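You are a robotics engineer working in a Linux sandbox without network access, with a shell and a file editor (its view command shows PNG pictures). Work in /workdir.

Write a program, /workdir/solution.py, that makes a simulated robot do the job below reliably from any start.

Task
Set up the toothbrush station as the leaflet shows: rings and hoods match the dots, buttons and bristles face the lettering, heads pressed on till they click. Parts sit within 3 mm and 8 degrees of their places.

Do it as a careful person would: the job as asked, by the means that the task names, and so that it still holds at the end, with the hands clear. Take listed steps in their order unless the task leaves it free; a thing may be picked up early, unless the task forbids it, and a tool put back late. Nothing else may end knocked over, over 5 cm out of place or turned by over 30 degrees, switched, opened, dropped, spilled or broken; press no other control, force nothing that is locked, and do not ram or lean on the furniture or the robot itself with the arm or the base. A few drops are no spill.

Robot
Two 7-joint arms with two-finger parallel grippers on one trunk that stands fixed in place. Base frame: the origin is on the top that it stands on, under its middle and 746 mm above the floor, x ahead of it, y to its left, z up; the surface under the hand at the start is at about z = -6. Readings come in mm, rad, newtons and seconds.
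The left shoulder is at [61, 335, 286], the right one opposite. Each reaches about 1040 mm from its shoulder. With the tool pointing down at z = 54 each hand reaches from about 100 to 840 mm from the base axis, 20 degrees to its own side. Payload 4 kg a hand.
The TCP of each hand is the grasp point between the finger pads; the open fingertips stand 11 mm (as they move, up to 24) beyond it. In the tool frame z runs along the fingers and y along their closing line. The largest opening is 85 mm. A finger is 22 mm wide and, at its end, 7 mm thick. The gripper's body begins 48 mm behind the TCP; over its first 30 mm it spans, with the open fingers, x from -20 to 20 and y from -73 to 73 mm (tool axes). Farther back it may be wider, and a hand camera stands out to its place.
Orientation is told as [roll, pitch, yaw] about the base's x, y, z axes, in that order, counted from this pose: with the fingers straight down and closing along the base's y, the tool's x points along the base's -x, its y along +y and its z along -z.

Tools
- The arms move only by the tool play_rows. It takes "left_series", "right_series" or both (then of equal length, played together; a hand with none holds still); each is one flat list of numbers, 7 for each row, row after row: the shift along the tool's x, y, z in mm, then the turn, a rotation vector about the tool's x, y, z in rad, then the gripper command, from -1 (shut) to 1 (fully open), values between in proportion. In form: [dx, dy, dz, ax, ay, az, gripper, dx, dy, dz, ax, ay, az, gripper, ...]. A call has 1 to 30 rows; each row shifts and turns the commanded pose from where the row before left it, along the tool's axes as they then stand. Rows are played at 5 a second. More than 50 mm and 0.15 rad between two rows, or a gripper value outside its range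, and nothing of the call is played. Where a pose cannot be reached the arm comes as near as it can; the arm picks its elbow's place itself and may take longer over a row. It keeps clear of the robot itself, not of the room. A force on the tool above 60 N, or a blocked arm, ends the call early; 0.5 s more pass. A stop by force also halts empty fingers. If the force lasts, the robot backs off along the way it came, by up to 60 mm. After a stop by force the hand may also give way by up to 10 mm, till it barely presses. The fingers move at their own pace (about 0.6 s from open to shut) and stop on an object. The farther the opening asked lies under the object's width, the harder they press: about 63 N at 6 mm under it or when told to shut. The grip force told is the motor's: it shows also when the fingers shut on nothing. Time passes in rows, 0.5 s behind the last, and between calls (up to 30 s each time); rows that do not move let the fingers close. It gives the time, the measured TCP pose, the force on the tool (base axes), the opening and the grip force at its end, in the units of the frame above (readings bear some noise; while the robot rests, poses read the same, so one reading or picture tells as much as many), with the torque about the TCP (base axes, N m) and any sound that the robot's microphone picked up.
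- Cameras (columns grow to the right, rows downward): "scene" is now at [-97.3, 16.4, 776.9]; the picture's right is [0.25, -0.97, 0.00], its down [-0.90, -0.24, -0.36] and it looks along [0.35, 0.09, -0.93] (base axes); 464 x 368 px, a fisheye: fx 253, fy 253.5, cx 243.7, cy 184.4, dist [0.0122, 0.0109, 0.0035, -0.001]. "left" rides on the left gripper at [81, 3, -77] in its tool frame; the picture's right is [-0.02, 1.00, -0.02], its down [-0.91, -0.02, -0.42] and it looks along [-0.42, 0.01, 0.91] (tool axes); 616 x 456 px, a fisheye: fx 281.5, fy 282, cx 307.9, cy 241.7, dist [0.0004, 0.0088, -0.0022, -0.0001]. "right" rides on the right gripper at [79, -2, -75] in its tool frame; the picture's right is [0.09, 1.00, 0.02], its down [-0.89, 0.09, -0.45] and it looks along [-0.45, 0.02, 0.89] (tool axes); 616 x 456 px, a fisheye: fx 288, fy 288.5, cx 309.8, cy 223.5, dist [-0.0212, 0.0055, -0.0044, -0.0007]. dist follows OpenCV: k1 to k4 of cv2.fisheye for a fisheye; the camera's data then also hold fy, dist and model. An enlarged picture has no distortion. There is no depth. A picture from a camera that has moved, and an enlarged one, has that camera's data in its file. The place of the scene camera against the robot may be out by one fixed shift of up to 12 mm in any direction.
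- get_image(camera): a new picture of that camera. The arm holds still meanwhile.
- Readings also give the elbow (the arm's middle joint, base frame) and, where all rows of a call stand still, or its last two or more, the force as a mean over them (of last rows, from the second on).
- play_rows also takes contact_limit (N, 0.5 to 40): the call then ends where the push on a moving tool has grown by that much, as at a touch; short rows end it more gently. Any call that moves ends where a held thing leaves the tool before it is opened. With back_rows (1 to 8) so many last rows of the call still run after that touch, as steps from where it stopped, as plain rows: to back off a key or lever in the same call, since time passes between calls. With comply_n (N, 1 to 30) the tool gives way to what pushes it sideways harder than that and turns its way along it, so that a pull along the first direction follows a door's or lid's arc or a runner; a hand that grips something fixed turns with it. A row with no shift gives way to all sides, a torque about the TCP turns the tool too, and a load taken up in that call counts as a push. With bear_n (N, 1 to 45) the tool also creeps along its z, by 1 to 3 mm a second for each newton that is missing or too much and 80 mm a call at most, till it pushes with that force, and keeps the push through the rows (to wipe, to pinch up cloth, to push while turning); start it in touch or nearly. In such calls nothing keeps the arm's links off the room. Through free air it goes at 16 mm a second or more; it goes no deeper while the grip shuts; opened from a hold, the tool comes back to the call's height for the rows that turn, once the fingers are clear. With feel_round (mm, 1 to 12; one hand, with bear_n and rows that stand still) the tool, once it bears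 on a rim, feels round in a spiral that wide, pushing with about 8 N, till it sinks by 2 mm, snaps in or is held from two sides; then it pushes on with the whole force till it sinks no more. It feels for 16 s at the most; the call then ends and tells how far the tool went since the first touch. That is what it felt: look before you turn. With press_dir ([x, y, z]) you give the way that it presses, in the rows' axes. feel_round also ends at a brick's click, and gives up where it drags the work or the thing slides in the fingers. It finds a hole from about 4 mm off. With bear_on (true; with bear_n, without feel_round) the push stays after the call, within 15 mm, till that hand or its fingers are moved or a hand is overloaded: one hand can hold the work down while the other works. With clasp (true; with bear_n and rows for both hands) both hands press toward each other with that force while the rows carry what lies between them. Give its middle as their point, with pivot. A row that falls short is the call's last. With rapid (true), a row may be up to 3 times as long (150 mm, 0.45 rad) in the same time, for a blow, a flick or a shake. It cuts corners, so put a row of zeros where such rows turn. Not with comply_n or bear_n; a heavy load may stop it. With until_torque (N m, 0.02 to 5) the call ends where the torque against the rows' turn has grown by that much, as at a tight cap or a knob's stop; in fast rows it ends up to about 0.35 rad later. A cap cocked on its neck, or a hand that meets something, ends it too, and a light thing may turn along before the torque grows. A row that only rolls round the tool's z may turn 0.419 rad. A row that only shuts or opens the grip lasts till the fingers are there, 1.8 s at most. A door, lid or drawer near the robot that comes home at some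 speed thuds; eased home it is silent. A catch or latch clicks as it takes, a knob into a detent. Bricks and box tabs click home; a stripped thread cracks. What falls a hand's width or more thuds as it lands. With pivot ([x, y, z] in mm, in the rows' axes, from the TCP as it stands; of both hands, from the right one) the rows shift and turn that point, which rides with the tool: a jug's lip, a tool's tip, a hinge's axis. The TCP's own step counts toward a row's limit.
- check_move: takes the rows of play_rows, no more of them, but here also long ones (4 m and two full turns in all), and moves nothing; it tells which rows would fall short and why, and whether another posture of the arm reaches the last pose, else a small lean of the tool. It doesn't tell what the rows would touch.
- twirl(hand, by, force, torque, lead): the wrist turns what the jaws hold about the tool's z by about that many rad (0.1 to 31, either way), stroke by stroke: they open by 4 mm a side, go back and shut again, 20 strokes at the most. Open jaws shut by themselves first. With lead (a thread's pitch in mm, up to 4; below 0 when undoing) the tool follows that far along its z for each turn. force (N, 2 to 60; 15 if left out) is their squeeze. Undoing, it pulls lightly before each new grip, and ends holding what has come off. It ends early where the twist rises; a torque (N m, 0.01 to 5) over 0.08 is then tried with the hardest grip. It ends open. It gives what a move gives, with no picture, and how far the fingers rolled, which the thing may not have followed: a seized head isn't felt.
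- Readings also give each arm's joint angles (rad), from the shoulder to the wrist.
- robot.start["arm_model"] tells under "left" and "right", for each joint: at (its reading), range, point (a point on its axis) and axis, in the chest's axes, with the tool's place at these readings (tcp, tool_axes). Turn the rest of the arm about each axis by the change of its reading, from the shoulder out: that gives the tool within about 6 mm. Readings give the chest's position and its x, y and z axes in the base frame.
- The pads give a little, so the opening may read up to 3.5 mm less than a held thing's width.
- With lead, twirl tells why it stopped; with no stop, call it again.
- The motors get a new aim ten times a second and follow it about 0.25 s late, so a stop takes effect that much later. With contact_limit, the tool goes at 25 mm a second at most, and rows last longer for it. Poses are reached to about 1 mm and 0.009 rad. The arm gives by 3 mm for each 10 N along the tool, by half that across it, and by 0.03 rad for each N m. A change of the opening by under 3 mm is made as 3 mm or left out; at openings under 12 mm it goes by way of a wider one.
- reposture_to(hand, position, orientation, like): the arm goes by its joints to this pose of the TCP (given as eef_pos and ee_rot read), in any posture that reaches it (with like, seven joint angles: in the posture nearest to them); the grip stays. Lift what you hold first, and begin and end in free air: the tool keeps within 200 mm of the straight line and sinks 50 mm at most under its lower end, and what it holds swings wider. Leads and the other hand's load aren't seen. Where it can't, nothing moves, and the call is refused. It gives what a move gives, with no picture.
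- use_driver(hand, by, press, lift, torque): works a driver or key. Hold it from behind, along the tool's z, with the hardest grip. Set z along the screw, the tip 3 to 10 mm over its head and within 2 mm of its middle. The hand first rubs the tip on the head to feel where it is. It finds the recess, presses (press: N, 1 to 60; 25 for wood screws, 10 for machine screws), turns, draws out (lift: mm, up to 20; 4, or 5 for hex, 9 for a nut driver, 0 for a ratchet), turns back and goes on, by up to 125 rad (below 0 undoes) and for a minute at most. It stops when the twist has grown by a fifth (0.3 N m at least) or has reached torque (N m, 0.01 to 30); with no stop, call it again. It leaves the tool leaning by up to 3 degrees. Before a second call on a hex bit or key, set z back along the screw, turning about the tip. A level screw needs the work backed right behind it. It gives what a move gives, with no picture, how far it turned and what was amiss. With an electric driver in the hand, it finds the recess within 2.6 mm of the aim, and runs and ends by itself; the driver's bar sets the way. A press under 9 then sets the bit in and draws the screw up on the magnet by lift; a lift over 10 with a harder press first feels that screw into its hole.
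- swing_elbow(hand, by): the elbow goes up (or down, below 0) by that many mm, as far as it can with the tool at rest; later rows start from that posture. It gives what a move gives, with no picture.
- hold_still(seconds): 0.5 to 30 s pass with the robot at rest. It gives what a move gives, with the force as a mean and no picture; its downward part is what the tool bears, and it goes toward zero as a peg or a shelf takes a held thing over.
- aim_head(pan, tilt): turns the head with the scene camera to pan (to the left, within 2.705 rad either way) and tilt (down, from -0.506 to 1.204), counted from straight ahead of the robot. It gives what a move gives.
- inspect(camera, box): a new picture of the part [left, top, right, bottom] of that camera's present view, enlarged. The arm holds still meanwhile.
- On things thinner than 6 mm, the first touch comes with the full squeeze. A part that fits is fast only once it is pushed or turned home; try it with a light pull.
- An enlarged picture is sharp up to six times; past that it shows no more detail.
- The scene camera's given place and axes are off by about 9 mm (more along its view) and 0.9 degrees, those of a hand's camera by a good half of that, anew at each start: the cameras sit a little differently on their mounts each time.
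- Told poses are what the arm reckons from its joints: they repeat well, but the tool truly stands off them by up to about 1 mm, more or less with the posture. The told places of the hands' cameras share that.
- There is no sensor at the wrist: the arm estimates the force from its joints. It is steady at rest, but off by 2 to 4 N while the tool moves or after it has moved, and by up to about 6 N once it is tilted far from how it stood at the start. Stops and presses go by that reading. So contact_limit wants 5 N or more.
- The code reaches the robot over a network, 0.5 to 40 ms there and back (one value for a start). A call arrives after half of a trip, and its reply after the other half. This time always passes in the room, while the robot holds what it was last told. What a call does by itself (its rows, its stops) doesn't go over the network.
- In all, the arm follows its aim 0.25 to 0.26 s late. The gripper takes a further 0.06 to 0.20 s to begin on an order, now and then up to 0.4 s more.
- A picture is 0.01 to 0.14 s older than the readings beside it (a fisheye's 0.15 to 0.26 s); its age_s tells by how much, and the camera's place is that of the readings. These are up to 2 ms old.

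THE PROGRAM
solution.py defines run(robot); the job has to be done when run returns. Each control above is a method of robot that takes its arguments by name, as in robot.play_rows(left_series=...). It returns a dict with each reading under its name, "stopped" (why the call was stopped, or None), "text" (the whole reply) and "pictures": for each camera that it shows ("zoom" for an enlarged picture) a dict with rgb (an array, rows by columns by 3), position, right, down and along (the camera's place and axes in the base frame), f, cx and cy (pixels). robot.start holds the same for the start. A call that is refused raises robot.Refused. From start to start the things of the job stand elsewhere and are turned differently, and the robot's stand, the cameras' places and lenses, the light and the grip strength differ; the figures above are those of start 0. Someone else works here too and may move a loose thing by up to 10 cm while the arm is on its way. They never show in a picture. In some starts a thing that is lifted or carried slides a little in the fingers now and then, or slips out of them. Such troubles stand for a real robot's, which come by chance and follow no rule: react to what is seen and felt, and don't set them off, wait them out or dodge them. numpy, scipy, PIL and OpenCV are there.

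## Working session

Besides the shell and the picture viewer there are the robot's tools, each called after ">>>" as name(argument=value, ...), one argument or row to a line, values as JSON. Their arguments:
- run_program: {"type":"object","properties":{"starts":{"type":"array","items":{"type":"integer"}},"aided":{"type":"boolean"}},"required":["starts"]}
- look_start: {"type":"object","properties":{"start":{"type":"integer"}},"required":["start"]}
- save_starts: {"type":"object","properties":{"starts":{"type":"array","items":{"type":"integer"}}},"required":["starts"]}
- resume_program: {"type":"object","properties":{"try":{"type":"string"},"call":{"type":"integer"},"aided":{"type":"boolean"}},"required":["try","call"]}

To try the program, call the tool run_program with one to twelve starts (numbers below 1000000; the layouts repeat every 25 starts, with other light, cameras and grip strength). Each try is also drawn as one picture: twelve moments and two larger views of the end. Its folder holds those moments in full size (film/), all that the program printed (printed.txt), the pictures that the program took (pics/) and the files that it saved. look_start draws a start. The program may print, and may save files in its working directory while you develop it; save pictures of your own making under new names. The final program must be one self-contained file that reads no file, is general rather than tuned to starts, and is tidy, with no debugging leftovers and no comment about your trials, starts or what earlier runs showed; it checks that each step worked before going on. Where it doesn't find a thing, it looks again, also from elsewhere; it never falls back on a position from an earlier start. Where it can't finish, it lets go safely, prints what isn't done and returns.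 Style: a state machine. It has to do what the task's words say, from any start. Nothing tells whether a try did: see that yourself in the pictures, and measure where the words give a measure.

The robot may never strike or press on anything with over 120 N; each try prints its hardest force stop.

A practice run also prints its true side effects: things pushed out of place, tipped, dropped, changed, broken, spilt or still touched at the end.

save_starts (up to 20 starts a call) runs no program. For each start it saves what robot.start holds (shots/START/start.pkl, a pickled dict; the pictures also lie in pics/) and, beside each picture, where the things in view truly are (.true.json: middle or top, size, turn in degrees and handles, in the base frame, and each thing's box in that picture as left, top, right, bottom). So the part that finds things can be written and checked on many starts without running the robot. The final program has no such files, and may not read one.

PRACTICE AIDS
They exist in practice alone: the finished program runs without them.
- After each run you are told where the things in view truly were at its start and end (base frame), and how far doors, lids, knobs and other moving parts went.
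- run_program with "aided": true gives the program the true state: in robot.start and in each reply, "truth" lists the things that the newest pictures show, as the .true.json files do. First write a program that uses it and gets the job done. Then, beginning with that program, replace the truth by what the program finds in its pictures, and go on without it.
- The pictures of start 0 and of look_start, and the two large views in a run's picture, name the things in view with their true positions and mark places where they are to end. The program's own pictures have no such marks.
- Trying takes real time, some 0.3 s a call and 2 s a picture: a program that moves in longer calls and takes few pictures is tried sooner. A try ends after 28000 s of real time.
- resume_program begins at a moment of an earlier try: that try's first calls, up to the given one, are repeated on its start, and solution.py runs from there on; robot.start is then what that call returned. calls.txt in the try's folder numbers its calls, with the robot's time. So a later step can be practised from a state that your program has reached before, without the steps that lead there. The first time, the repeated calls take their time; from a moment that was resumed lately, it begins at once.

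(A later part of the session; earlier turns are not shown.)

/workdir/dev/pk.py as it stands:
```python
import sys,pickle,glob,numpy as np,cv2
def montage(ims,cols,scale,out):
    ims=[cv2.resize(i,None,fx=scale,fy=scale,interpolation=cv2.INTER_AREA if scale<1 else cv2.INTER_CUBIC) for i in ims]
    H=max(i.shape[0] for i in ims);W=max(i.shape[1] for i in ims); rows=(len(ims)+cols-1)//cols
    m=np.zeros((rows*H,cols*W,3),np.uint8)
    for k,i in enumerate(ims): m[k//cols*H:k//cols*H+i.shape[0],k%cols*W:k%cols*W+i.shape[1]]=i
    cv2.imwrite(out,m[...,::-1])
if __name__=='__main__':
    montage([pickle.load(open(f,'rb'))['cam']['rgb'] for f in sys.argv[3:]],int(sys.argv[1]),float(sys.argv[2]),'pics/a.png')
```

View /workdir/pics/a.png

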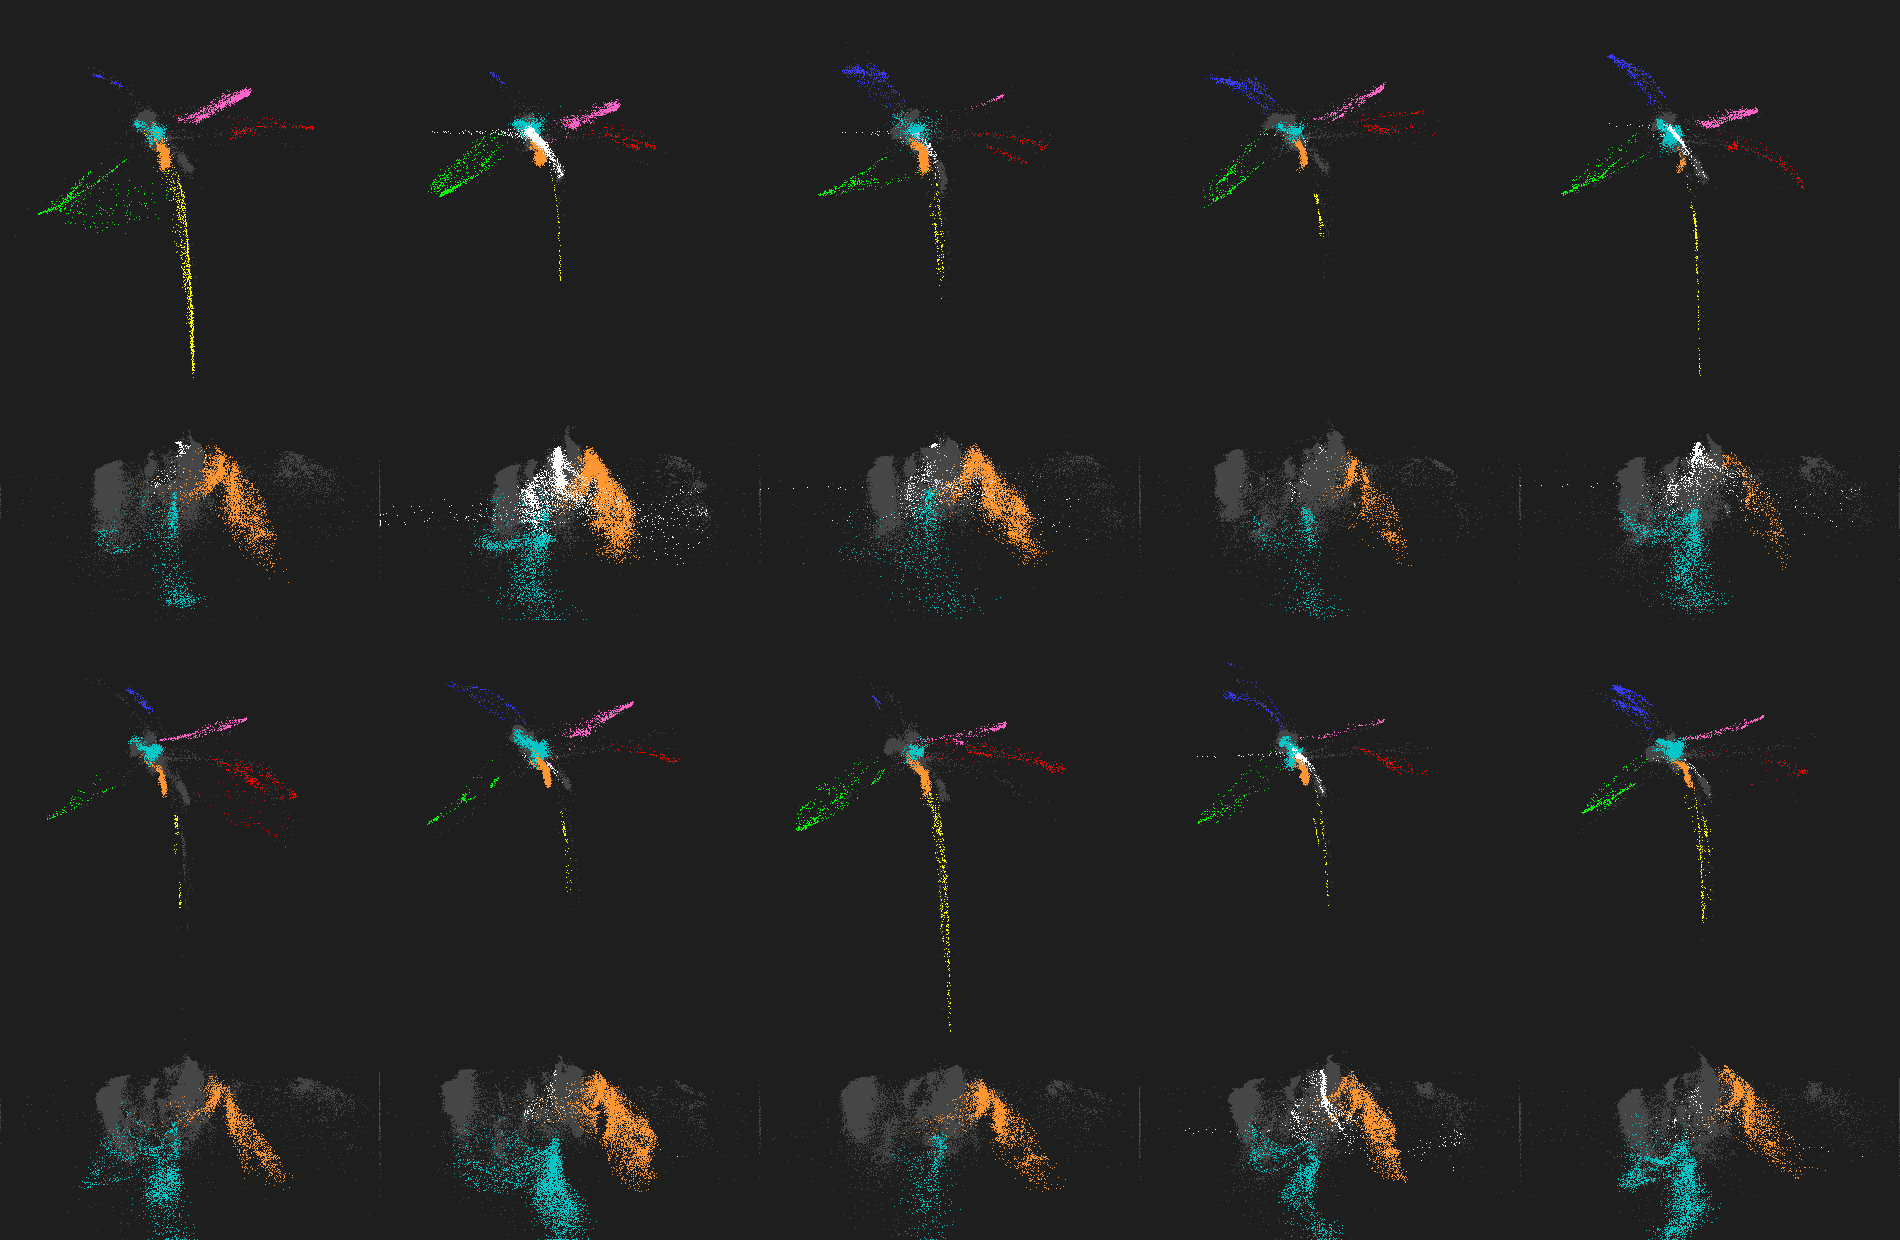

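```bash
cd /workdir && ls -la . src dev runs
```

```text
.:
total 48
drwxr-xr-x  8 agent agent 4096 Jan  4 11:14 .
drwxr-xr-x 22 root  root  4096 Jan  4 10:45 ..
drwxr-xr-x  2 agent agent 4096 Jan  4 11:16 dev
-rw-r--r--  1 agent agent  526 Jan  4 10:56 mont.py
drwxr-xr-x  2 agent agent 4096 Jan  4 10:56 pics
drwxr-xr-x 16 agent agent 4096 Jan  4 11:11 runs
drwxr-xr-x 26 agent agent 4096 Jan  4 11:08 shots
-rw-r--r--  1 agent agent 6771 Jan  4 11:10 solution.py
drwxr-xr-x  2 agent agent 4096 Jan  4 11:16 src
drwxr-xr-x  3 agent agent 4096 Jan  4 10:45 start0

dev:
total 104
drwxr-xr-x 2 agent agent 4096 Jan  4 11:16 .
drwxr-xr-x 8 agent agent 4096 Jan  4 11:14 ..
-rw-r--r-- 1 agent agent 4378 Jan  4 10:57 base0.py
-rw-r--r-- 1 agent agent  817 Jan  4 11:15 cal0.pkl
-rw-r--r-- 1 agent agent  817 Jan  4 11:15 cal1.pkl
-rw-r--r-- 1 agent agent 2807 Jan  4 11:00 cal1.py
-rw-r--r-- 1 agent agent  817 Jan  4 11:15 cal2.pkl
-rw-r--r-- 1 agent agent  817 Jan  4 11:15 cal3.pkl
-rw-r--r-- 1 agent agent  817 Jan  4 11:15 cal4.pkl
-rw-r--r-- 1 agent agent  817 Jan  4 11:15 cal5.pkl
-rw-r--r-- 1 agent agent  817 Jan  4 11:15 cal6.pkl
-rw-r--r-- 1 agent agent  817 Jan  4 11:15 cal7.pkl
-rw-r--r-- 1 agent agent  817 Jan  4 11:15 cal8.pkl
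-rw-r--r-- 1 agent agent  817 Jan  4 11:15 cal9.pkl
-rw-r--r-- 1 agent agent 1191 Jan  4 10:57 e1.py
-rw-r--r-- 1 agent agent 1690 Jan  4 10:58 e2.py
-rw-r--r-- 1 agent agent 1905 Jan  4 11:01 e3.py
-rw-r--r-- 1 agent agent 2393 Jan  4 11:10 e4.py
-rw-r--r-- 1 agent agent  958 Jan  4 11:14 lib.py
-rw-r--r-- 1 agent agent 2457 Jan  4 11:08 meas.py
-rw-r--r-- 1 agent agent  813 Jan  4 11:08 meas2.py
-rw-r--r-- 1 agent agent  792 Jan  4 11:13 meas3.py
-rw-r--r-- 1 agent agent  612 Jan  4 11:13 pk.py
-rw-r--r-- 1 agent agent 1852 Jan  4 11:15 t1.py
-rw-r--r-- 1 agent agent 2689 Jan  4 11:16 t2.py

runs:
total 64
drwxr-xr-x 16 agent agent 4096 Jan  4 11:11 .
drwxr-xr-x  8 agent agent 4096 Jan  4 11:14 ..
drwxr-xr-x  4 agent agent 4096 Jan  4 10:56 002_start3
drwxr-xr-x  4 agent agent 4096 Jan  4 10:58 003_start3
drwxr-xr-x  4 agent agent 4096 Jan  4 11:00 004_start3
drwxr-xr-x  4 agent agent 4096 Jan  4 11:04 005_start3
drwxr-xr-x  4 agent agent 4096 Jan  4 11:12 007_start0
drwxr-xr-x  4 agent agent 4096 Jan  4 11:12 007_start1
drwxr-xr-x  4 agent agent 4096 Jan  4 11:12 007_start2
drwxr-xr-x  4 agent agent 4096 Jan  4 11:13 007_start3
drwxr-xr-x  4 agent agent 4096 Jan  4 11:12 007_start4
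drwxr-xr-x  4 agent agent 4096 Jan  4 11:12 007_start5
drwxr-xr-x  4 agent agent 4096 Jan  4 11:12 007_start6
drwxr-xr-x  4 agent agent 4096 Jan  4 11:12 007_start7
drwxr-xr-x  4 agent agent 4096 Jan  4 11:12 007_start8
drwxr-xr-x  4 agent agent 4096 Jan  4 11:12 007_start9

src:
total 28
drwxr-xr-x 2 agent agent 4096 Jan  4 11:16 .
drwxr-xr-x 8 agent agent 4096 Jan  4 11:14 ..
-rw-r--r-- 1 agent agent 3100 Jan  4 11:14 a_geometry.py
-rw-r--r-- 1 agent agent 3359 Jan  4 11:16 b_shapes.py
-rw-r--r-- 1 agent agent 3676 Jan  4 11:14 c_view.py
-rw-r--r-- 1 agent agent 5369 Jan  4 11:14 d_station.py
```

```bash
cd /workdir && cat src/a_geometry.py src/b_shapes.py src/c_view.py src/d_station.py
```

```text
"""Sets up the toothbrush station: timer and tray, beakers, handles, rings, heads, hoods.

Lengths are in mm, angles in rad, poses are 4x4 matrices in the base frame. A part's own frame
has its origin in the middle of its foot, z up and its front (button, bristles) toward -y.
"""
import itertools

import cv2
import numpy as np
from scipy.optimize import least_squares
from scipy.spatial import ConvexHull
from scipy.spatial.transform import Rotation

# ---------------------------------------------------------------- geometry

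X, Y, Z = np.eye(3)


def turn(vector):
    """The pose that turns by a rotation vector."""
    pose = np.eye(4)
    pose[:3, :3] = cv2.Rodrigues(np.array(vector, float))[0]
    return pose


def shift(vector):
    pose = np.eye(4)
    pose[:3, 3] = vector
    return pose


def standing(position, yaw=0.0):
    return shift(position) @ turn(Z * yaw)


def inverse(pose):
    back = np.eye(4)
    back[:3, :3] = pose[:3, :3].T
    back[:3, 3] = -pose[:3, 3] @ pose[:3, :3]
    return back


def apply(pose, points):
    return np.asarray(points, float) @ pose[:3, :3].T + pose[:3, 3]


def rotvec(pose):
    return Rotation.from_matrix(pose[:3, :3]).as_rotvec()


def heading(vector):
    return float(np.arctan2(vector[1], vector[0]))


def yaw_of(pose):
    return heading(pose[:, 0])


def lean_of(pose):
    return float(np.arccos(np.clip(pose[2, 2], -1, 1)))


def wrap(angle, period=2 * np.pi):
    return (angle + period / 2) % period - period / 2


def norm(vectors):
    return np.linalg.norm(vectors, axis=-1)


def unit(vectors):
    return vectors / np.maximum(norm(vectors), 1e-9)[..., None]


def outline(z, half_x, half_y=None, corner=None, at=(0.0, 0.0), steps=7):
    """Points round a level rounded rectangle; round a circle if only half_x is given."""
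    if half_y is None:
        half_y = corner = half_x
    points = []
    for quarter, (sx, sy) in enumerate(((1, 1), (-1, 1), (-1, -1), (1, -1))):
        for angle in (quarter + np.linspace(0, 1, steps + 1)) * np.pi / 2:
            points.append((at[0] + sx * (half_x - corner) + corner * np.cos(angle),
                           at[1] + sy * (half_y - corner) + corner * np.sin(angle), z))
    points = np.array(points)
    return points[norm(points - np.roll(points, 1, 0)) > 1e-6]


def corners(xs, ys, zs):
    return np.array(list(itertools.product(xs, ys, zs)), float)


def grid(xs, ys, z):
    """Points of a level plane, indexed [y, x]."""
    gx, gy = np.meshgrid(xs, ys)
    return np.stack([gx, gy, np.full(gx.shape, float(z))], -1)


def peaks(score, radius, floor, most):
    """Indices of the highest local maxima of a map, the best first."""
    score = score.astype(np.float32)
    size = 2 * radius + 1
    top = (score >= cv2.dilate(score, np.ones((size, size), np.uint8))) & (score > floor)
    found = []
    for index in np.argwhere(top)[np.argsort(-score[top])]:
        if all(np.abs(index - other).max() > radius for other in found):
            found.append(index)
            if len(found) == most:
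                break
    return [tuple(index) for index in found]
# ---------------------------------------------------------------- the parts' shapes


class Solid:
    """A convex body of one paint."""

    def __init__(self, paint, *points, planes=None):
        self.paint = paint
        self.points = np.vstack(points)
        self.planes = np.unique(ConvexHull(self.points).equations.round(5), axis=0) if planes is None else planes

    def moved(self, pose):
        return Solid(self.paint, apply(pose, self.points), planes=self.planes @ inverse(pose))

    def scaled(self, scale):
        return Solid(self.paint, self.points * scale, planes=self.planes * [1, 1, 1, scale])

    def hides(self, points, eye, margin=0.0):
        """Which points are out of the eye's sight behind this body, grown by margin."""
        height = points @ self.planes[:, :3].T + self.planes[:, 3] - margin
        rise = (eye - points) @ self.planes[:, :3].T
        rise[np.abs(rise) < 1e-9] = 1e-9
        crossing = -height / rise
        enter = np.where(rise < 0, crossing, 0.0).max(-1)
        leave = np.where(rise > 0, crossing, 1.0).min(-1)
        return np.maximum(enter, 0.0) < np.minimum(leave, 1.0)


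class Shape:
    """Solids, and marks: closed curves on the surface, each with the direction that it faces."""

    def __init__(self, solids, marks=()):
        self.solids = solids
        self.marks = marks
        self.points = np.vstack([solid.points for solid in solids])
        self.middle = (self.points.min(0) + self.points.max(0)) / 2
        self.height = self.points[:, 2].max()

    def scaled(self, scale):
        return Shape([solid.scaled(scale) for solid in self.solids],
                     [(curve * scale, facing) for curve, facing in self.marks])


def lathe(paint, *profile):
    """A round solid through (z, radius) sections."""
    return Solid(paint, *(outline(z, radius) for z, radius in profile))


def loft(paint, *sections, at=(0.0, 0.0)):
    """A solid through (z, half x, half y, corner radius) sections."""
    return Solid(paint, *(outline(*section, at=at, steps=4) for section in sections))


SHAPES = {
    "timer": Shape([lathe("main", (0, 11), (1, 12), (13, 12), (13.7, 11.3)),
                    lathe("main", (58.3, 11.3), (59, 12), (71, 12), (72, 11)),
                    lathe("sand", (13.7, 8), (24, 8), (36, 1)), lathe("sand", (36, 1), (48, 8), (58.3, 8))]),
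    "tray": Shape([loft("main", (0, 53.5, 14.5, 6.5), (1.5, 55, 16, 8), (34, 55, 16, 8))]),
    "beaker": Shape([lathe("main", (0, 21.7), (2, 23.4), (78, 27))], [(outline(78, 25.2), Z)]),
    "handle": Shape([loft("main", (0, 11, 12.5, 6), (2, 13, 14.5, 8), (102, 13, 14.5, 8), (126, 11.5, 12.8, 7.5),
                          (128, 10.6, 11.7, 7)),
                     lathe("collar", (128, 7), (135.7, 7), (137, 5.7)),
                     lathe("steel", (137, 2), (160, 2), (161, 1))]),
    "ring": Shape([lathe("main", (0, 10.7), (8.2, 10.7), (8.8, 10.1))], [(outline(8.8, 7.5), Z)]),
    "head": Shape([lathe("main", (0, 8.5), (4, 8.5), (14, 6.4)), lathe("main", (14, 6.4), (31, 5.4), (52, 3.3), (55, 3.3)),
                   loft("main", (55, 5, 2.8, 1), (56, 5.8, 3.5, 1.5), (76.3, 5.8, 3.5, 1.5), (77.3, 5, 2.8, 1)),
                   Solid("tufts", corners((-5.3, 5.3), (-12, -3), (56.5, 76)))]),
    "hood": Shape([loft("main", (0, 9.6, 11.2, 3.5), (27, 9.6, 11.2, 3.5), (29, 8.2, 9.8, 2.5))]),
}
# ---------------------------------------------------------------- pictures


def sample(image, pixels):
    """Interpolates an image at pixels[..., (column, row)]; zero outside of it."""
    flat = np.asarray(pixels, np.float32).reshape(-1, 2)
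    count = len(flat)
    padded = np.zeros((count // 1024 + 1, 1024, 2), np.float32)
    padded.reshape(-1, 2)[:count] = np.clip(flat, -9, 9999)
    values = cv2.remap(image, padded, None, cv2.INTER_LINEAR)
    return values.reshape(-1, *image.shape[2:])[:count].reshape(np.shape(pixels)[:-1] + image.shape[2:])


def tone_of(rgb):
    """Logarithmic colour: redness and blueness against green, and brightness."""
    level = np.log(np.asarray(rgb, np.float32) + 6)
    return np.stack([level[..., 0] - level[..., 1], level[..., 2] - level[..., 1], level.mean(-1)], -1)


class Camera:
    """What is known of one camera: its lens, the error of its told pose, its colour cast."""

    def __init__(self, name, picture):
        self.name = name
        self.focal = np.array([picture["f"], picture["fy"]])
        self.centre = np.array([picture["cx"], picture["cy"]])
        self.distortion = np.array(picture["dist"])
        self.size = np.array(picture["rgb"].shape[1::-1])
        self.correction = np.eye(4)
        self.white = np.zeros(3, np.float32)

    def box(self, points):
        """The square of the fisheye picture round points that are given in the camera's frame."""
        radial = np.maximum(norm(points[:, :2]), 1e-9)
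        angle = np.minimum(np.arctan2(radial, points[:, 2]), 1.0)
        bent = angle * (1 + (angle[:, None] ** np.array([2, 4, 6, 8])) @ self.distortion)
        pixels = points[:, :2] * (bent / radial)[:, None] * self.focal + self.centre
        half = np.clip(np.ptp(pixels, axis=0).max() / 2, 30, self.size[1] / 2 - 20)
        middle = np.clip((pixels.min(0) + pixels.max(0)) / 2, half, self.size - half)
        return [float(v) for v in (*(middle - half), *(middle + half))]


def told_pose(picture):
    pose = shift(picture["position"])
    axes = np.array([picture["right"], picture["down"], picture["along"]]).T
    pose[:3, :3] = Rotation.from_matrix(axes).as_matrix()
    return pose


class View:
    """An enlarged (pinhole) picture. screens are the solids of the robot that stand in it."""

    def __init__(self, camera, picture, screens=()):
        self.camera = camera
        self.told = told_pose(picture)
        self.focal = picture["f"]
        self.centre = np.array([picture["cx"], picture["cy"]])
        self.rgb = cv2.GaussianBlur(picture["rgb"].astype(np.float32), (0, 0), 0.8)
        self.size = np.array(self.rgb.shape[1::-1])
        self.screens = list(screens)

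    @property
    def pose(self):
        return self.told @ self.camera.correction

    @property
    def eye(self):
        return self.pose[:3, 3]

    def tone(self):
        return tone_of(self.rgb) - self.camera.white

    def project(self, points):
        local = apply(inverse(self.pose), points)
        return local[..., :2] * (self.focal / np.maximum(local[..., 2:], 1.0)) + self.centre

    def ground(self, pixels, z):
        """The points at height z that show at these pixels."""
        slopes = (np.asarray(pixels, float) - self.centre) / self.focal
        rays = np.concatenate([slopes, np.ones_like(slopes[..., :1])], -1) @ self.pose[:3, :3].T
        return self.eye + rays * ((z - self.eye[2]) / np.minimum(rays[..., 2:], -0.02))

    def contains(self, pixels, margin=2):
        return ((pixels >= margin) & (pixels < self.size - 1 - margin)).all(-1)

    def pixels_per_mm(self, point):
        return self.focal / max(apply(inverse(self.pose), point)[2], 1.0)
# ---------------------------------------------------------------- the station and the cameras' errors

STATION_HALF = (170.0, 62.0)
STATION_TOP = 34.0
COLUMNS = (-75.0, -25.0, 25.0, 75.0)
SOCKET_Y = 28.0
DOTS = np.array([(x, -2.0, STATION_TOP + 0.4) for x in COLUMNS])
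DOT_RADIUS = 7.5
DOT_TONES = {"red": (1.2, -0.1), "yellow": (0.3, -1.3), "green": (-0.8, -0.6), "blue": (-0.4, 0.5)}


class Station:
    def __init__(self, pose, scale):
        self.pose = pose
        self.scale = scale

    def point(self, nominal):
        return apply(self.pose, np.asarray(nominal, float) * self.scale)


def find_station(view, z):
    """Looks for the row of four coloured dots at about height z. Returns (Station, clearness) or None."""
    step = 2.0
    plane = grid(np.arange(0, 640, step), np.arange(-500, 500, step), z)
    pixels = view.project(plane)
    tone = sample(tone_of(view.rgb), pixels)
    chroma = np.ascontiguousarray(tone[..., :2])
    spot = norm(cv2.GaussianBlur(chroma, (0, 0), 3 / step) - cv2.GaussianBlur(chroma, (0, 0), 8 / step))
    spot *= view.contains(pixels, 8)
    found = peaks(spot, 6, 0.12, 60)
    if len(found) < 4:
        return None
    spots = np.array([plane[index] for index in found])
    best = None
    for first, last in itertools.permutations(spots, 2):
        scale = norm(last - first) / (COLUMNS[-1] - COLUMNS[0])
        if not 0.8 < scale < 1.2:
            continue
        gaps = norm(np.linspace(first, last, 4)[:, None] - spots)
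        if gaps.min(1).max() > 4:
            continue
        pose = standing((first + last) / 2, heading(last - first)) @ shift(-DOTS.mean(0) * scale)
        station = Station(pose, scale)

        def brightness(xs):
            points = station.point([(x, SOCKET_Y, STATION_TOP) for x in xs])
            return tone_of(sample(view.rgb, view.project(points)))[:, 2].mean()

        clearness = brightness((-50, 0, 50)) - brightness(COLUMNS)
        if best is None or clearness > best[1]:
            best = station, clearness
    return best


def read_dot(view, station, index, reach):
    """Where one dot shows within reach of its expected place: (pixel, tone against the top) or None."""
    step = 0.4
    span = np.arange(-(reach + DOT_RADIUS + 2), reach + DOT_RADIUS + 2, step)
    plane = station.point(grid(span, span, 0) + DOTS[index])
    pixels = view.project(plane)
    if not view.contains(pixels).all():
        return None
    rgb = sample(view.rgb, pixels)
    chroma = tone_of(rgb)[..., :2]
    chroma = chroma - np.median(chroma, (0, 1))
    vivid = cv2.GaussianBlur(norm(chroma), (0, 0), 1.5)
    middle = np.unravel_index(cv2.GaussianBlur(vivid, (0, 0), 4 / step).argmax(), vivid.shape)
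    labels = cv2.connectedComponents((vivid > vivid[middle] / 2).astype(np.uint8))[1]
    blob = (labels == labels[middle]).astype(np.uint8)
    brush = cv2.getStructuringElement(cv2.MORPH_ELLIPSE, (11, 11))
    core, wide = cv2.erode(blob, brush) > 0, cv2.dilate(blob, brush)
    around = cv2.dilate(wide, np.ones((5, 5), np.uint8)) > wide
    if vivid[middle] < 0.25 or not core.any() or not around.any():
        return None
    dot, top = np.median(rgb[core], 0), np.median(rgb[around], 0)
    across = dot - top * (dot @ top) / (top @ top)
    share = np.where(core, 1.0, np.clip((rgb @ across / (dot @ across) - 0.2) / 0.6, 0, 1) * wide)
    centre = (plane * share[..., None]).sum((0, 1)) / share.sum()
    disc = norm(plane - centre) < DOT_RADIUS * station.scale
    if np.abs(share - disc).sum() > 0.2 * disc.sum():
        return None
    return view.project(centre), (tone_of(dot) - tone_of(top))[:2]


def read_dots(views, station, reach):
    """All dots that show clearly, as (view, index, pixel, tone)."""
    seen = ((view, index, read_dot(view, station, index, reach)) for view in views for index in range(4))
    return [(view, index, *dot) for view, index, dot in seen if dot]


def calibrate(sightings, station):
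    """Fits the station's pose and size and the cameras' errors to dots seen from many sides.

    Returns the mean misfit in mm."""
    cameras = list({view.camera.name: view.camera for view, *_ in sightings}.values())
    spread = np.array([5.0, 5.0, 7.0, 0.012, 0.012, 0.012])

    def misfit(x):
        station.pose, station.scale = standing(x[:3], x[3]), x[4]
        for camera, error in zip(cameras, x[5:].reshape(-1, 6) * spread):
            camera.correction = shift(error[:3]) @ turn(error[3:])
        dots = station.point(DOTS)
        gaps = [(view.project(dots[index]) - pixel) / view.pixels_per_mm(dots[index])
                for view, index, pixel, _ in sightings]
        return np.concatenate(gaps + [0.15 * x[5:]])

    first = np.r_[station.pose[:3, 3], yaw_of(station.pose), station.scale, np.zeros(6 * len(cameras))]
    rough = least_squares(misfit, first, x_scale="jac").x
    best = least_squares(misfit, rough, x_scale="jac", loss="soft_l1", f_scale=0.3).x
    return float(norm(misfit(best)[:2 * len(sightings)].reshape(-1, 2)).mean())


def dot_colours(sightings):
    """The colours' names in the order of the station's columns."""
    tones = [np.median([tone for _, at, _, tone in sightings if at == index], 0) for index in range(4)]
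    return max(itertools.permutations(DOT_TONES),
               key=lambda names: sum(unit(tone) @ unit(np.array(DOT_TONES[name])) for tone, name in zip(tones, names)))
```

```bash
cd /workdir && cat dev/base0.py dev/e4.py dev/lib.py dev/t2.py
```

```text
import numpy as np, pickle, time
from scipy.spatial.transform import Rotation as Rot
DOWN = np.diag([-1.0, 1.0, -1.0])
def rz(a): return Rot.from_rotvec([0,0,a]).as_matrix()
def ry(a): return Rot.from_rotvec([0,a,0]).as_matrix()
def rx(a): return Rot.from_rotvec([a,0,0]).as_matrix()
def rot_of(rpy): return Rot.from_euler('xyz', rpy).as_matrix() @ DOWN
def rpy_of(R): return Rot.from_matrix(R @ DOWN).as_euler('xyz')
def toolR(az, tilt=0.0):
    """camera side (tool +x) toward azimuth az; tilt>0 lowers the camera"""
    return rz(az) @ ry(tilt) @ np.diag([1.0,-1.0,-1.0])
def project(cam, P):
    R=np.array([cam['right'],cam['down'],cam['along']])
    Q=(np.atleast_2d(P)-cam['position'])@R.T
    if 'dist' in cam:
        r=np.hypot(Q[:,0],Q[:,1])+1e-12; th=np.arctan2(r,Q[:,2]); k=cam['dist']
        d=th*(1+k[0]*th**2+k[1]*th**4+k[2]*th**6+k[3]*th**8)/r
        return np.c_[cam['f']*Q[:,0]*d+cam['cx'],cam['fy']*Q[:,1]*d+cam['cy']]
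    return np.c_[cam['f']*Q[:,0]/Q[:,2]+cam['cx'],cam['f']*Q[:,1]/Q[:,2]+cam['cy']]
class Rig:
    def __init__(s, robot):
        s.robot=robot; s.r=robot.start; s.g={'left':1.0,'right':1.0}; s.n=0; s.log=[]
        s.mount={}; s.lens={}
        pics=dict(robot.start.get('pictures',{}))
        if 'left_eef_pos' not in s.r: s.r=robot.hold_still(seconds=0.5)
        for h in ('left','right'):
            c=pics.get(h) or robot.get_image(camera=h)['pictures'][h]
            p,R=s.pose(h)
            s.mount[h]=(R.T@(c['position']-p), R.T@np.array([c['right'],c['down'],c['along']]).T)
            s.lens[h]={k:c[k] for k in('f','fy','cx','cy','dist')}
    def pose(s,h): return np.array(s.r[h+'_eef_pos']), rot_of(s.r[h+'_ee_rot'])
    def cam(s,h):
        p,R=s.pose(h); t,M=s.mount[h]; A=R@M
        return dict(s.lens[h],position=p+R@t,right=A[:,0],down=A[:,1],along=A[:,2])
    def say(s,h,tag=''):
        r=s.r
        ex=[l for l in r['text'].split('\n') if not l.startswith(('t:','left_','right_','chest','head pan'))]
        print(tag,'t',r['t'],h,r[h+'_eef_pos'],r[h+'_ee_rot'],'F',r[h+'_ft_force'],'T',r[h+'_ft_torque'],'o',r[h+'_opening'],r[h+'_gripper_force'],'q',r[h+'_joint angles'],r['stopped'],ex)
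    def go(s,h,p,R,step=45,turn=0.14,still=0,**kw):
        p0,R0=s.pose(h); p=np.array(p,float)
        w=Rot.from_matrix(R0.T@R).as_rotvec()
        n=max(1,int(np.ceil(max(np.linalg.norm(p-p0)/step,np.linalg.norm(w)/turn))))
        rows=[]
        for i in range(n):
            Ri=R0@Rot.from_rotvec(w*i/n).as_matrix()
            rows.append(list(Ri.T@(p-p0)/n)+list(w/n)+[s.g[h]])
        rows+=[[0]*6+[s.g[h]]]*still
        for i in range(0,len(rows),30):
            s.r=s.robot.play_rows(**{h+'_series':[float(v) for r in rows[i:i+30] for v in r]},**kw)
            if s.r['stopped']: break
        s.say(h,'go %s'%np.round(p,1))
    def grip(s,h,w,n=1):
        s.g[h]=float(np.clip(w/42.5-1,-1,1))
        s.r=s.robot.play_rows(**{h+'_series':([0]*6+[s.g[h]])*n}); s.say(h,'grip %s'%w)
    def repost(s,h,p,R,like=None):
        kw={} if like is None else {'like':[float(v) for v in like]}
        try:
            s.r=s.robot.reposture_to(hand=h,position=[float(v) for v in p],orientation=[float(v) for v in rpy_of(R)],**kw); s.say(h,'repost %s'%np.round(p,1)); return True
        except s.robot.Refused as e:
            print('refused',e); return False
    def save(s,r,key,tag,h):
        c=r['pictures'][key]; s.n+=1
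        pickle.dump(dict(cam=c,hand=h,read={k:v for k,v in s.r.items() if k not in('pictures','truth')},truth=r.get('truth'),tag=tag),open('v%03d_%s.pkl'%(s.n,tag),'wb'))
        return c
    def zoom(s,h,P,rad,tag='z'):
        c=s.cam(h); P=np.array(P,float)
        u=project(c,P)[0]; half=max(30,c['f']*rad/np.linalg.norm(P-c['position']))
        u=np.clip(u,[half,half],[616-half,456-half])
        box=[float(v) for v in(u[0]-half,u[1]-half,u[0]+half,u[1]+half)]
        t=time.time()
        r=s.robot.inspect(camera=h,box=box)
        print('zoom',tag,np.round(box),r['text'][:12],r['pictures']['zoom']['rgb'].shape,round(time.time()-t,2),[(t['name'],t.get('centre'),t.get('size'),t.get('yaw'),t.get('tilt')) for t in r.get('truth',[]) if 'head' in t['name'] or not any(k in t['name'] for k in('handle','ring','hood','beaker','tray','timer'))])
        return s.save(r,'zoom',tag,h)
    def image(s,h,tag='i'):
        return s.save(s.robot.get_image(camera=h),h,tag,h)
def run(robot):
    g=Rig(robot); t0=time.time()
    pickle.dump({k:v for k,v in robot.start.items() if k!='pictures'},open('start.pkl','wb'))
    def campose(h,c,az,tilt):
        R=toolR(az,tilt); return np.array(c)-R@g.mount[h][0],R
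    for h in('left','right'):
        p,R=g.pose(h); g.go(h,[p[0],p[1],370],R)
    for h,s in(('left',1),('right',-1)):
        g.repost(h,[200,s*560,380],toolR(s*1.0),like=[-1.0,-0.15,0,1.85,0,1.45,0])
    g.r=robot.aim_head(pan=0.0,tilt=1.05)
    g.image('scene','scene')
    for b in([165,95,315,205],[90,130,240,280],[240,130,390,280]):
        g.save(robot.inspect(camera='scene',box=b),'zoom','sz','scene')
    for h,s in(('left',1),('right',-1)):
        def tiles():
            c=g.lens[h]
            for dx in(-1,1):
                x=c['cx']+dx*112; y=c['cy']-35
                g.save(robot.inspect(camera=h,box=[x-125,y-125,x+125,y+125]),'zoom','survey_'+h,h)
            g.image(h,'raw_'+h)
        for c,az,tilt in(([170,s*530,480],s*1.57,-0.3),([420,s*450,480],0,-0.42),([380,s*170,480],0,-0.3),([150,s*130,480],-s*1.57,-0.3)):
            g.go(h,*campose(h,c,az,tilt),still=2); tiles()
        C=np.array([280,-50,25.])
        for az,tilt,d in((-s*2.9,-0.1,330),(-s*1.57,0.25,380),(0,-0.42,310),(s*1.2,-0.1,330)):
            R=toolR(az,tilt); t,M=g.mount[h]
            g.go(h,C-R@M[:,2]*d-R@t,R,still=2); g.zoom(h,C,170,'cal_'+h)
        g.go(h,[350,s*300,380],toolR(0))
        g.repost(h,[200,s*560,380],toolR(s*1.0),like=[-1.0,-0.15,0,1.85,0,1.45,0])
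    if abs(robot.start['left_eef_pos'][0]-542.4)<0.2:
        g.go('left',[380,330,380],toolR(1.57)); g.go('right',[380,-330,380],toolR(0))
        g.go('left',*campose('left',[350,330,330],np.pi/2,1.15))
        for az in(-np.pi/2,0):
            g.go('right',[350,-100,300],toolR(az),still=2); g.zoom('left',[350,-100,420],170,'hand')
            for w in((85,45,15,85) if az else(85,)):
                g.grip('right',w,3); g.zoom('left',[350,-100,345],85,'fing')
        g.go('right',[380,-330,380],toolR(0))
        for c,az in(([420,40,260],0),([260,-190,260],-0.6),([330,-420,260],-0.3)):
            g.go('right',*campose('right',c,az,0.6),still=2); g.zoom('right',[-20,0,120] if c[1]>-300 else [60,-330,150],170,'post'); g.image('right','postraw')
        g.r=robot.swing_elbow(hand='right',by=200); g.say('right','swing')
    print(' '*3000); print('wall',time.time()-t0)
import glob,pickle,sys,time
sys.path.insert(0,'/workdir/dev')
for _f in sorted(glob.glob('/workdir/src/*.py')): exec(compile(open(_f).read(),_f,'exec'))
from pk import montage
np.set_printoptions(precision=2,suppress=True,linewidth=200)
def raw(run):
    return [pickle.load(open(f,'rb')) for f in sorted(glob.glob(f'/workdir/runs/{run}/v*.pkl'))]
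def survey(i):
    V=raw(f'007_start{i}')[:36]; cams={}
    for v in V:
        if 'dist' in v['cam']: cams.setdefault(v['hand'],Camera(v['hand'],v['cam']))
    views=[]
    for v in V:
        if 'dist' not in v['cam']:
            w=View(cams[v['hand']],v['cam']); w.tag=v['tag']; w.read=v['read']; views.append(w)
    truth={}
    for v in V:
        for t in v['truth']: truth[(t['name'],tuple(np.round(np.array(t['centre'])/6)))]=t
    T=[]
    for t in truth.values():
        if not any(u['name']==t['name'] and norm(np.array(u['centre'])-t['centre'])<4 for u in T): T.append(t)
    return cams,views,T
from lib import *
def setup(i):
    cams,views,T=survey(i); pose,s,cor=pickle.load(open(f'/workdir/dev/cal{i}.pkl','rb'))
    for k,c in cams.items(): c.correction=cor[k]
    return cams,views,T,Station(pose,s)
def tpose(t): return standing([t['centre'][0],t['centre'][1],t['foot_top_z'][0]],np.radians(t['yaw']))
if __name__=='__main__':
  plots=[]; ortho=[]
  for i in range(10):
    cams,views,T,st=setup(i)
    for h in('left','right'):
        D={}
        vs=[v for v in views if v.camera.name==h]
        top=st.point([(x,y,34) for x in(-160,-100,-50,0,50,100,160) for y in(54,)]+[(x,-2,34) for x in(-50,0,50)]+[(x,-50,34) for x in(-150,-110,110,150)])
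        w=np.median(np.vstack([tone_of(sample(v.rgb,v.project(top)))[v.contains(v.project(top))] for v in vs]),0)
        for v in vs:
            if v.tag[:3]!='sur': continue
            tone=tone_of(v.rgb)-w
            for t in T:
                kind=t['name'].split()[-1]
                if t['tilt']: continue
                P=tpose(t); m=np.zeros(tone.shape[:2],np.uint8); sh=SHAPES[kind].scaled(st.scale)
                u=v.project(apply(P,sh.points))
                if not v.contains(u).all() or u[:,1].max()>450: continue
                if kind=='ring': px=sample(tone,v.project(apply(P,outline(8,9.1)*st.scale)))
                else:
                    for so in sh.solids:
                        if so.paint=='main': cv2.fillConvexPoly(m,cv2.convexHull(v.project(apply(P,so.points)).astype(np.int32)),1)
                    px=tone[cv2.erode(m,np.ones((4,4)))>0][::5]
                D.setdefault(t['name'].split()[0] if kind in('ring','hood') else kind,[]).append(px)
            D.setdefault('all',[]).append(tone[:450:9,::9].reshape(-1,3))
        if h=='left': im=np.full((420,380,3),30,np.uint8); im2=im[:200].copy()
        col=dict(all=(70,70,70),red=(255,0,0),yellow=(255,255,0),green=(0,255,0),blue=(60,60,255),timer=(255,100,200),tray=(0,200,200),beaker=(255,150,50),handle=(255,255,255),head=(200,200,255))
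        for k in col:
            if k in D:
                a=np.vstack(D[k]); 
                im[np.clip(130-a[:,1]*110,0,419).astype(int),np.clip(150+a[:,0]*110,0,379).astype(int)]=col[k]
                if k in('all','tray','beaker','handle','head'): im2[np.clip(50-a[:,2]*55,0,199).astype(int),np.clip(150+(a[:,0]-a[:,1])*250,0,379).astype(int)]=col[k]
        print(i,h,w,{k:np.median(np.vstack(D[k]),0).round(2).tolist() for k in('all','handle','beaker','tray') if k in D}.__repr__().replace('0000','')[:0],*[f"{k} {np.median(np.vstack(D[k]),0)}" for k in('all','handle','beaker','tray') if k in D])
    plots.append(np.vstack([im,im2]))
  montage(plots,5,1.0,'/workdir/pics/a.png')
```

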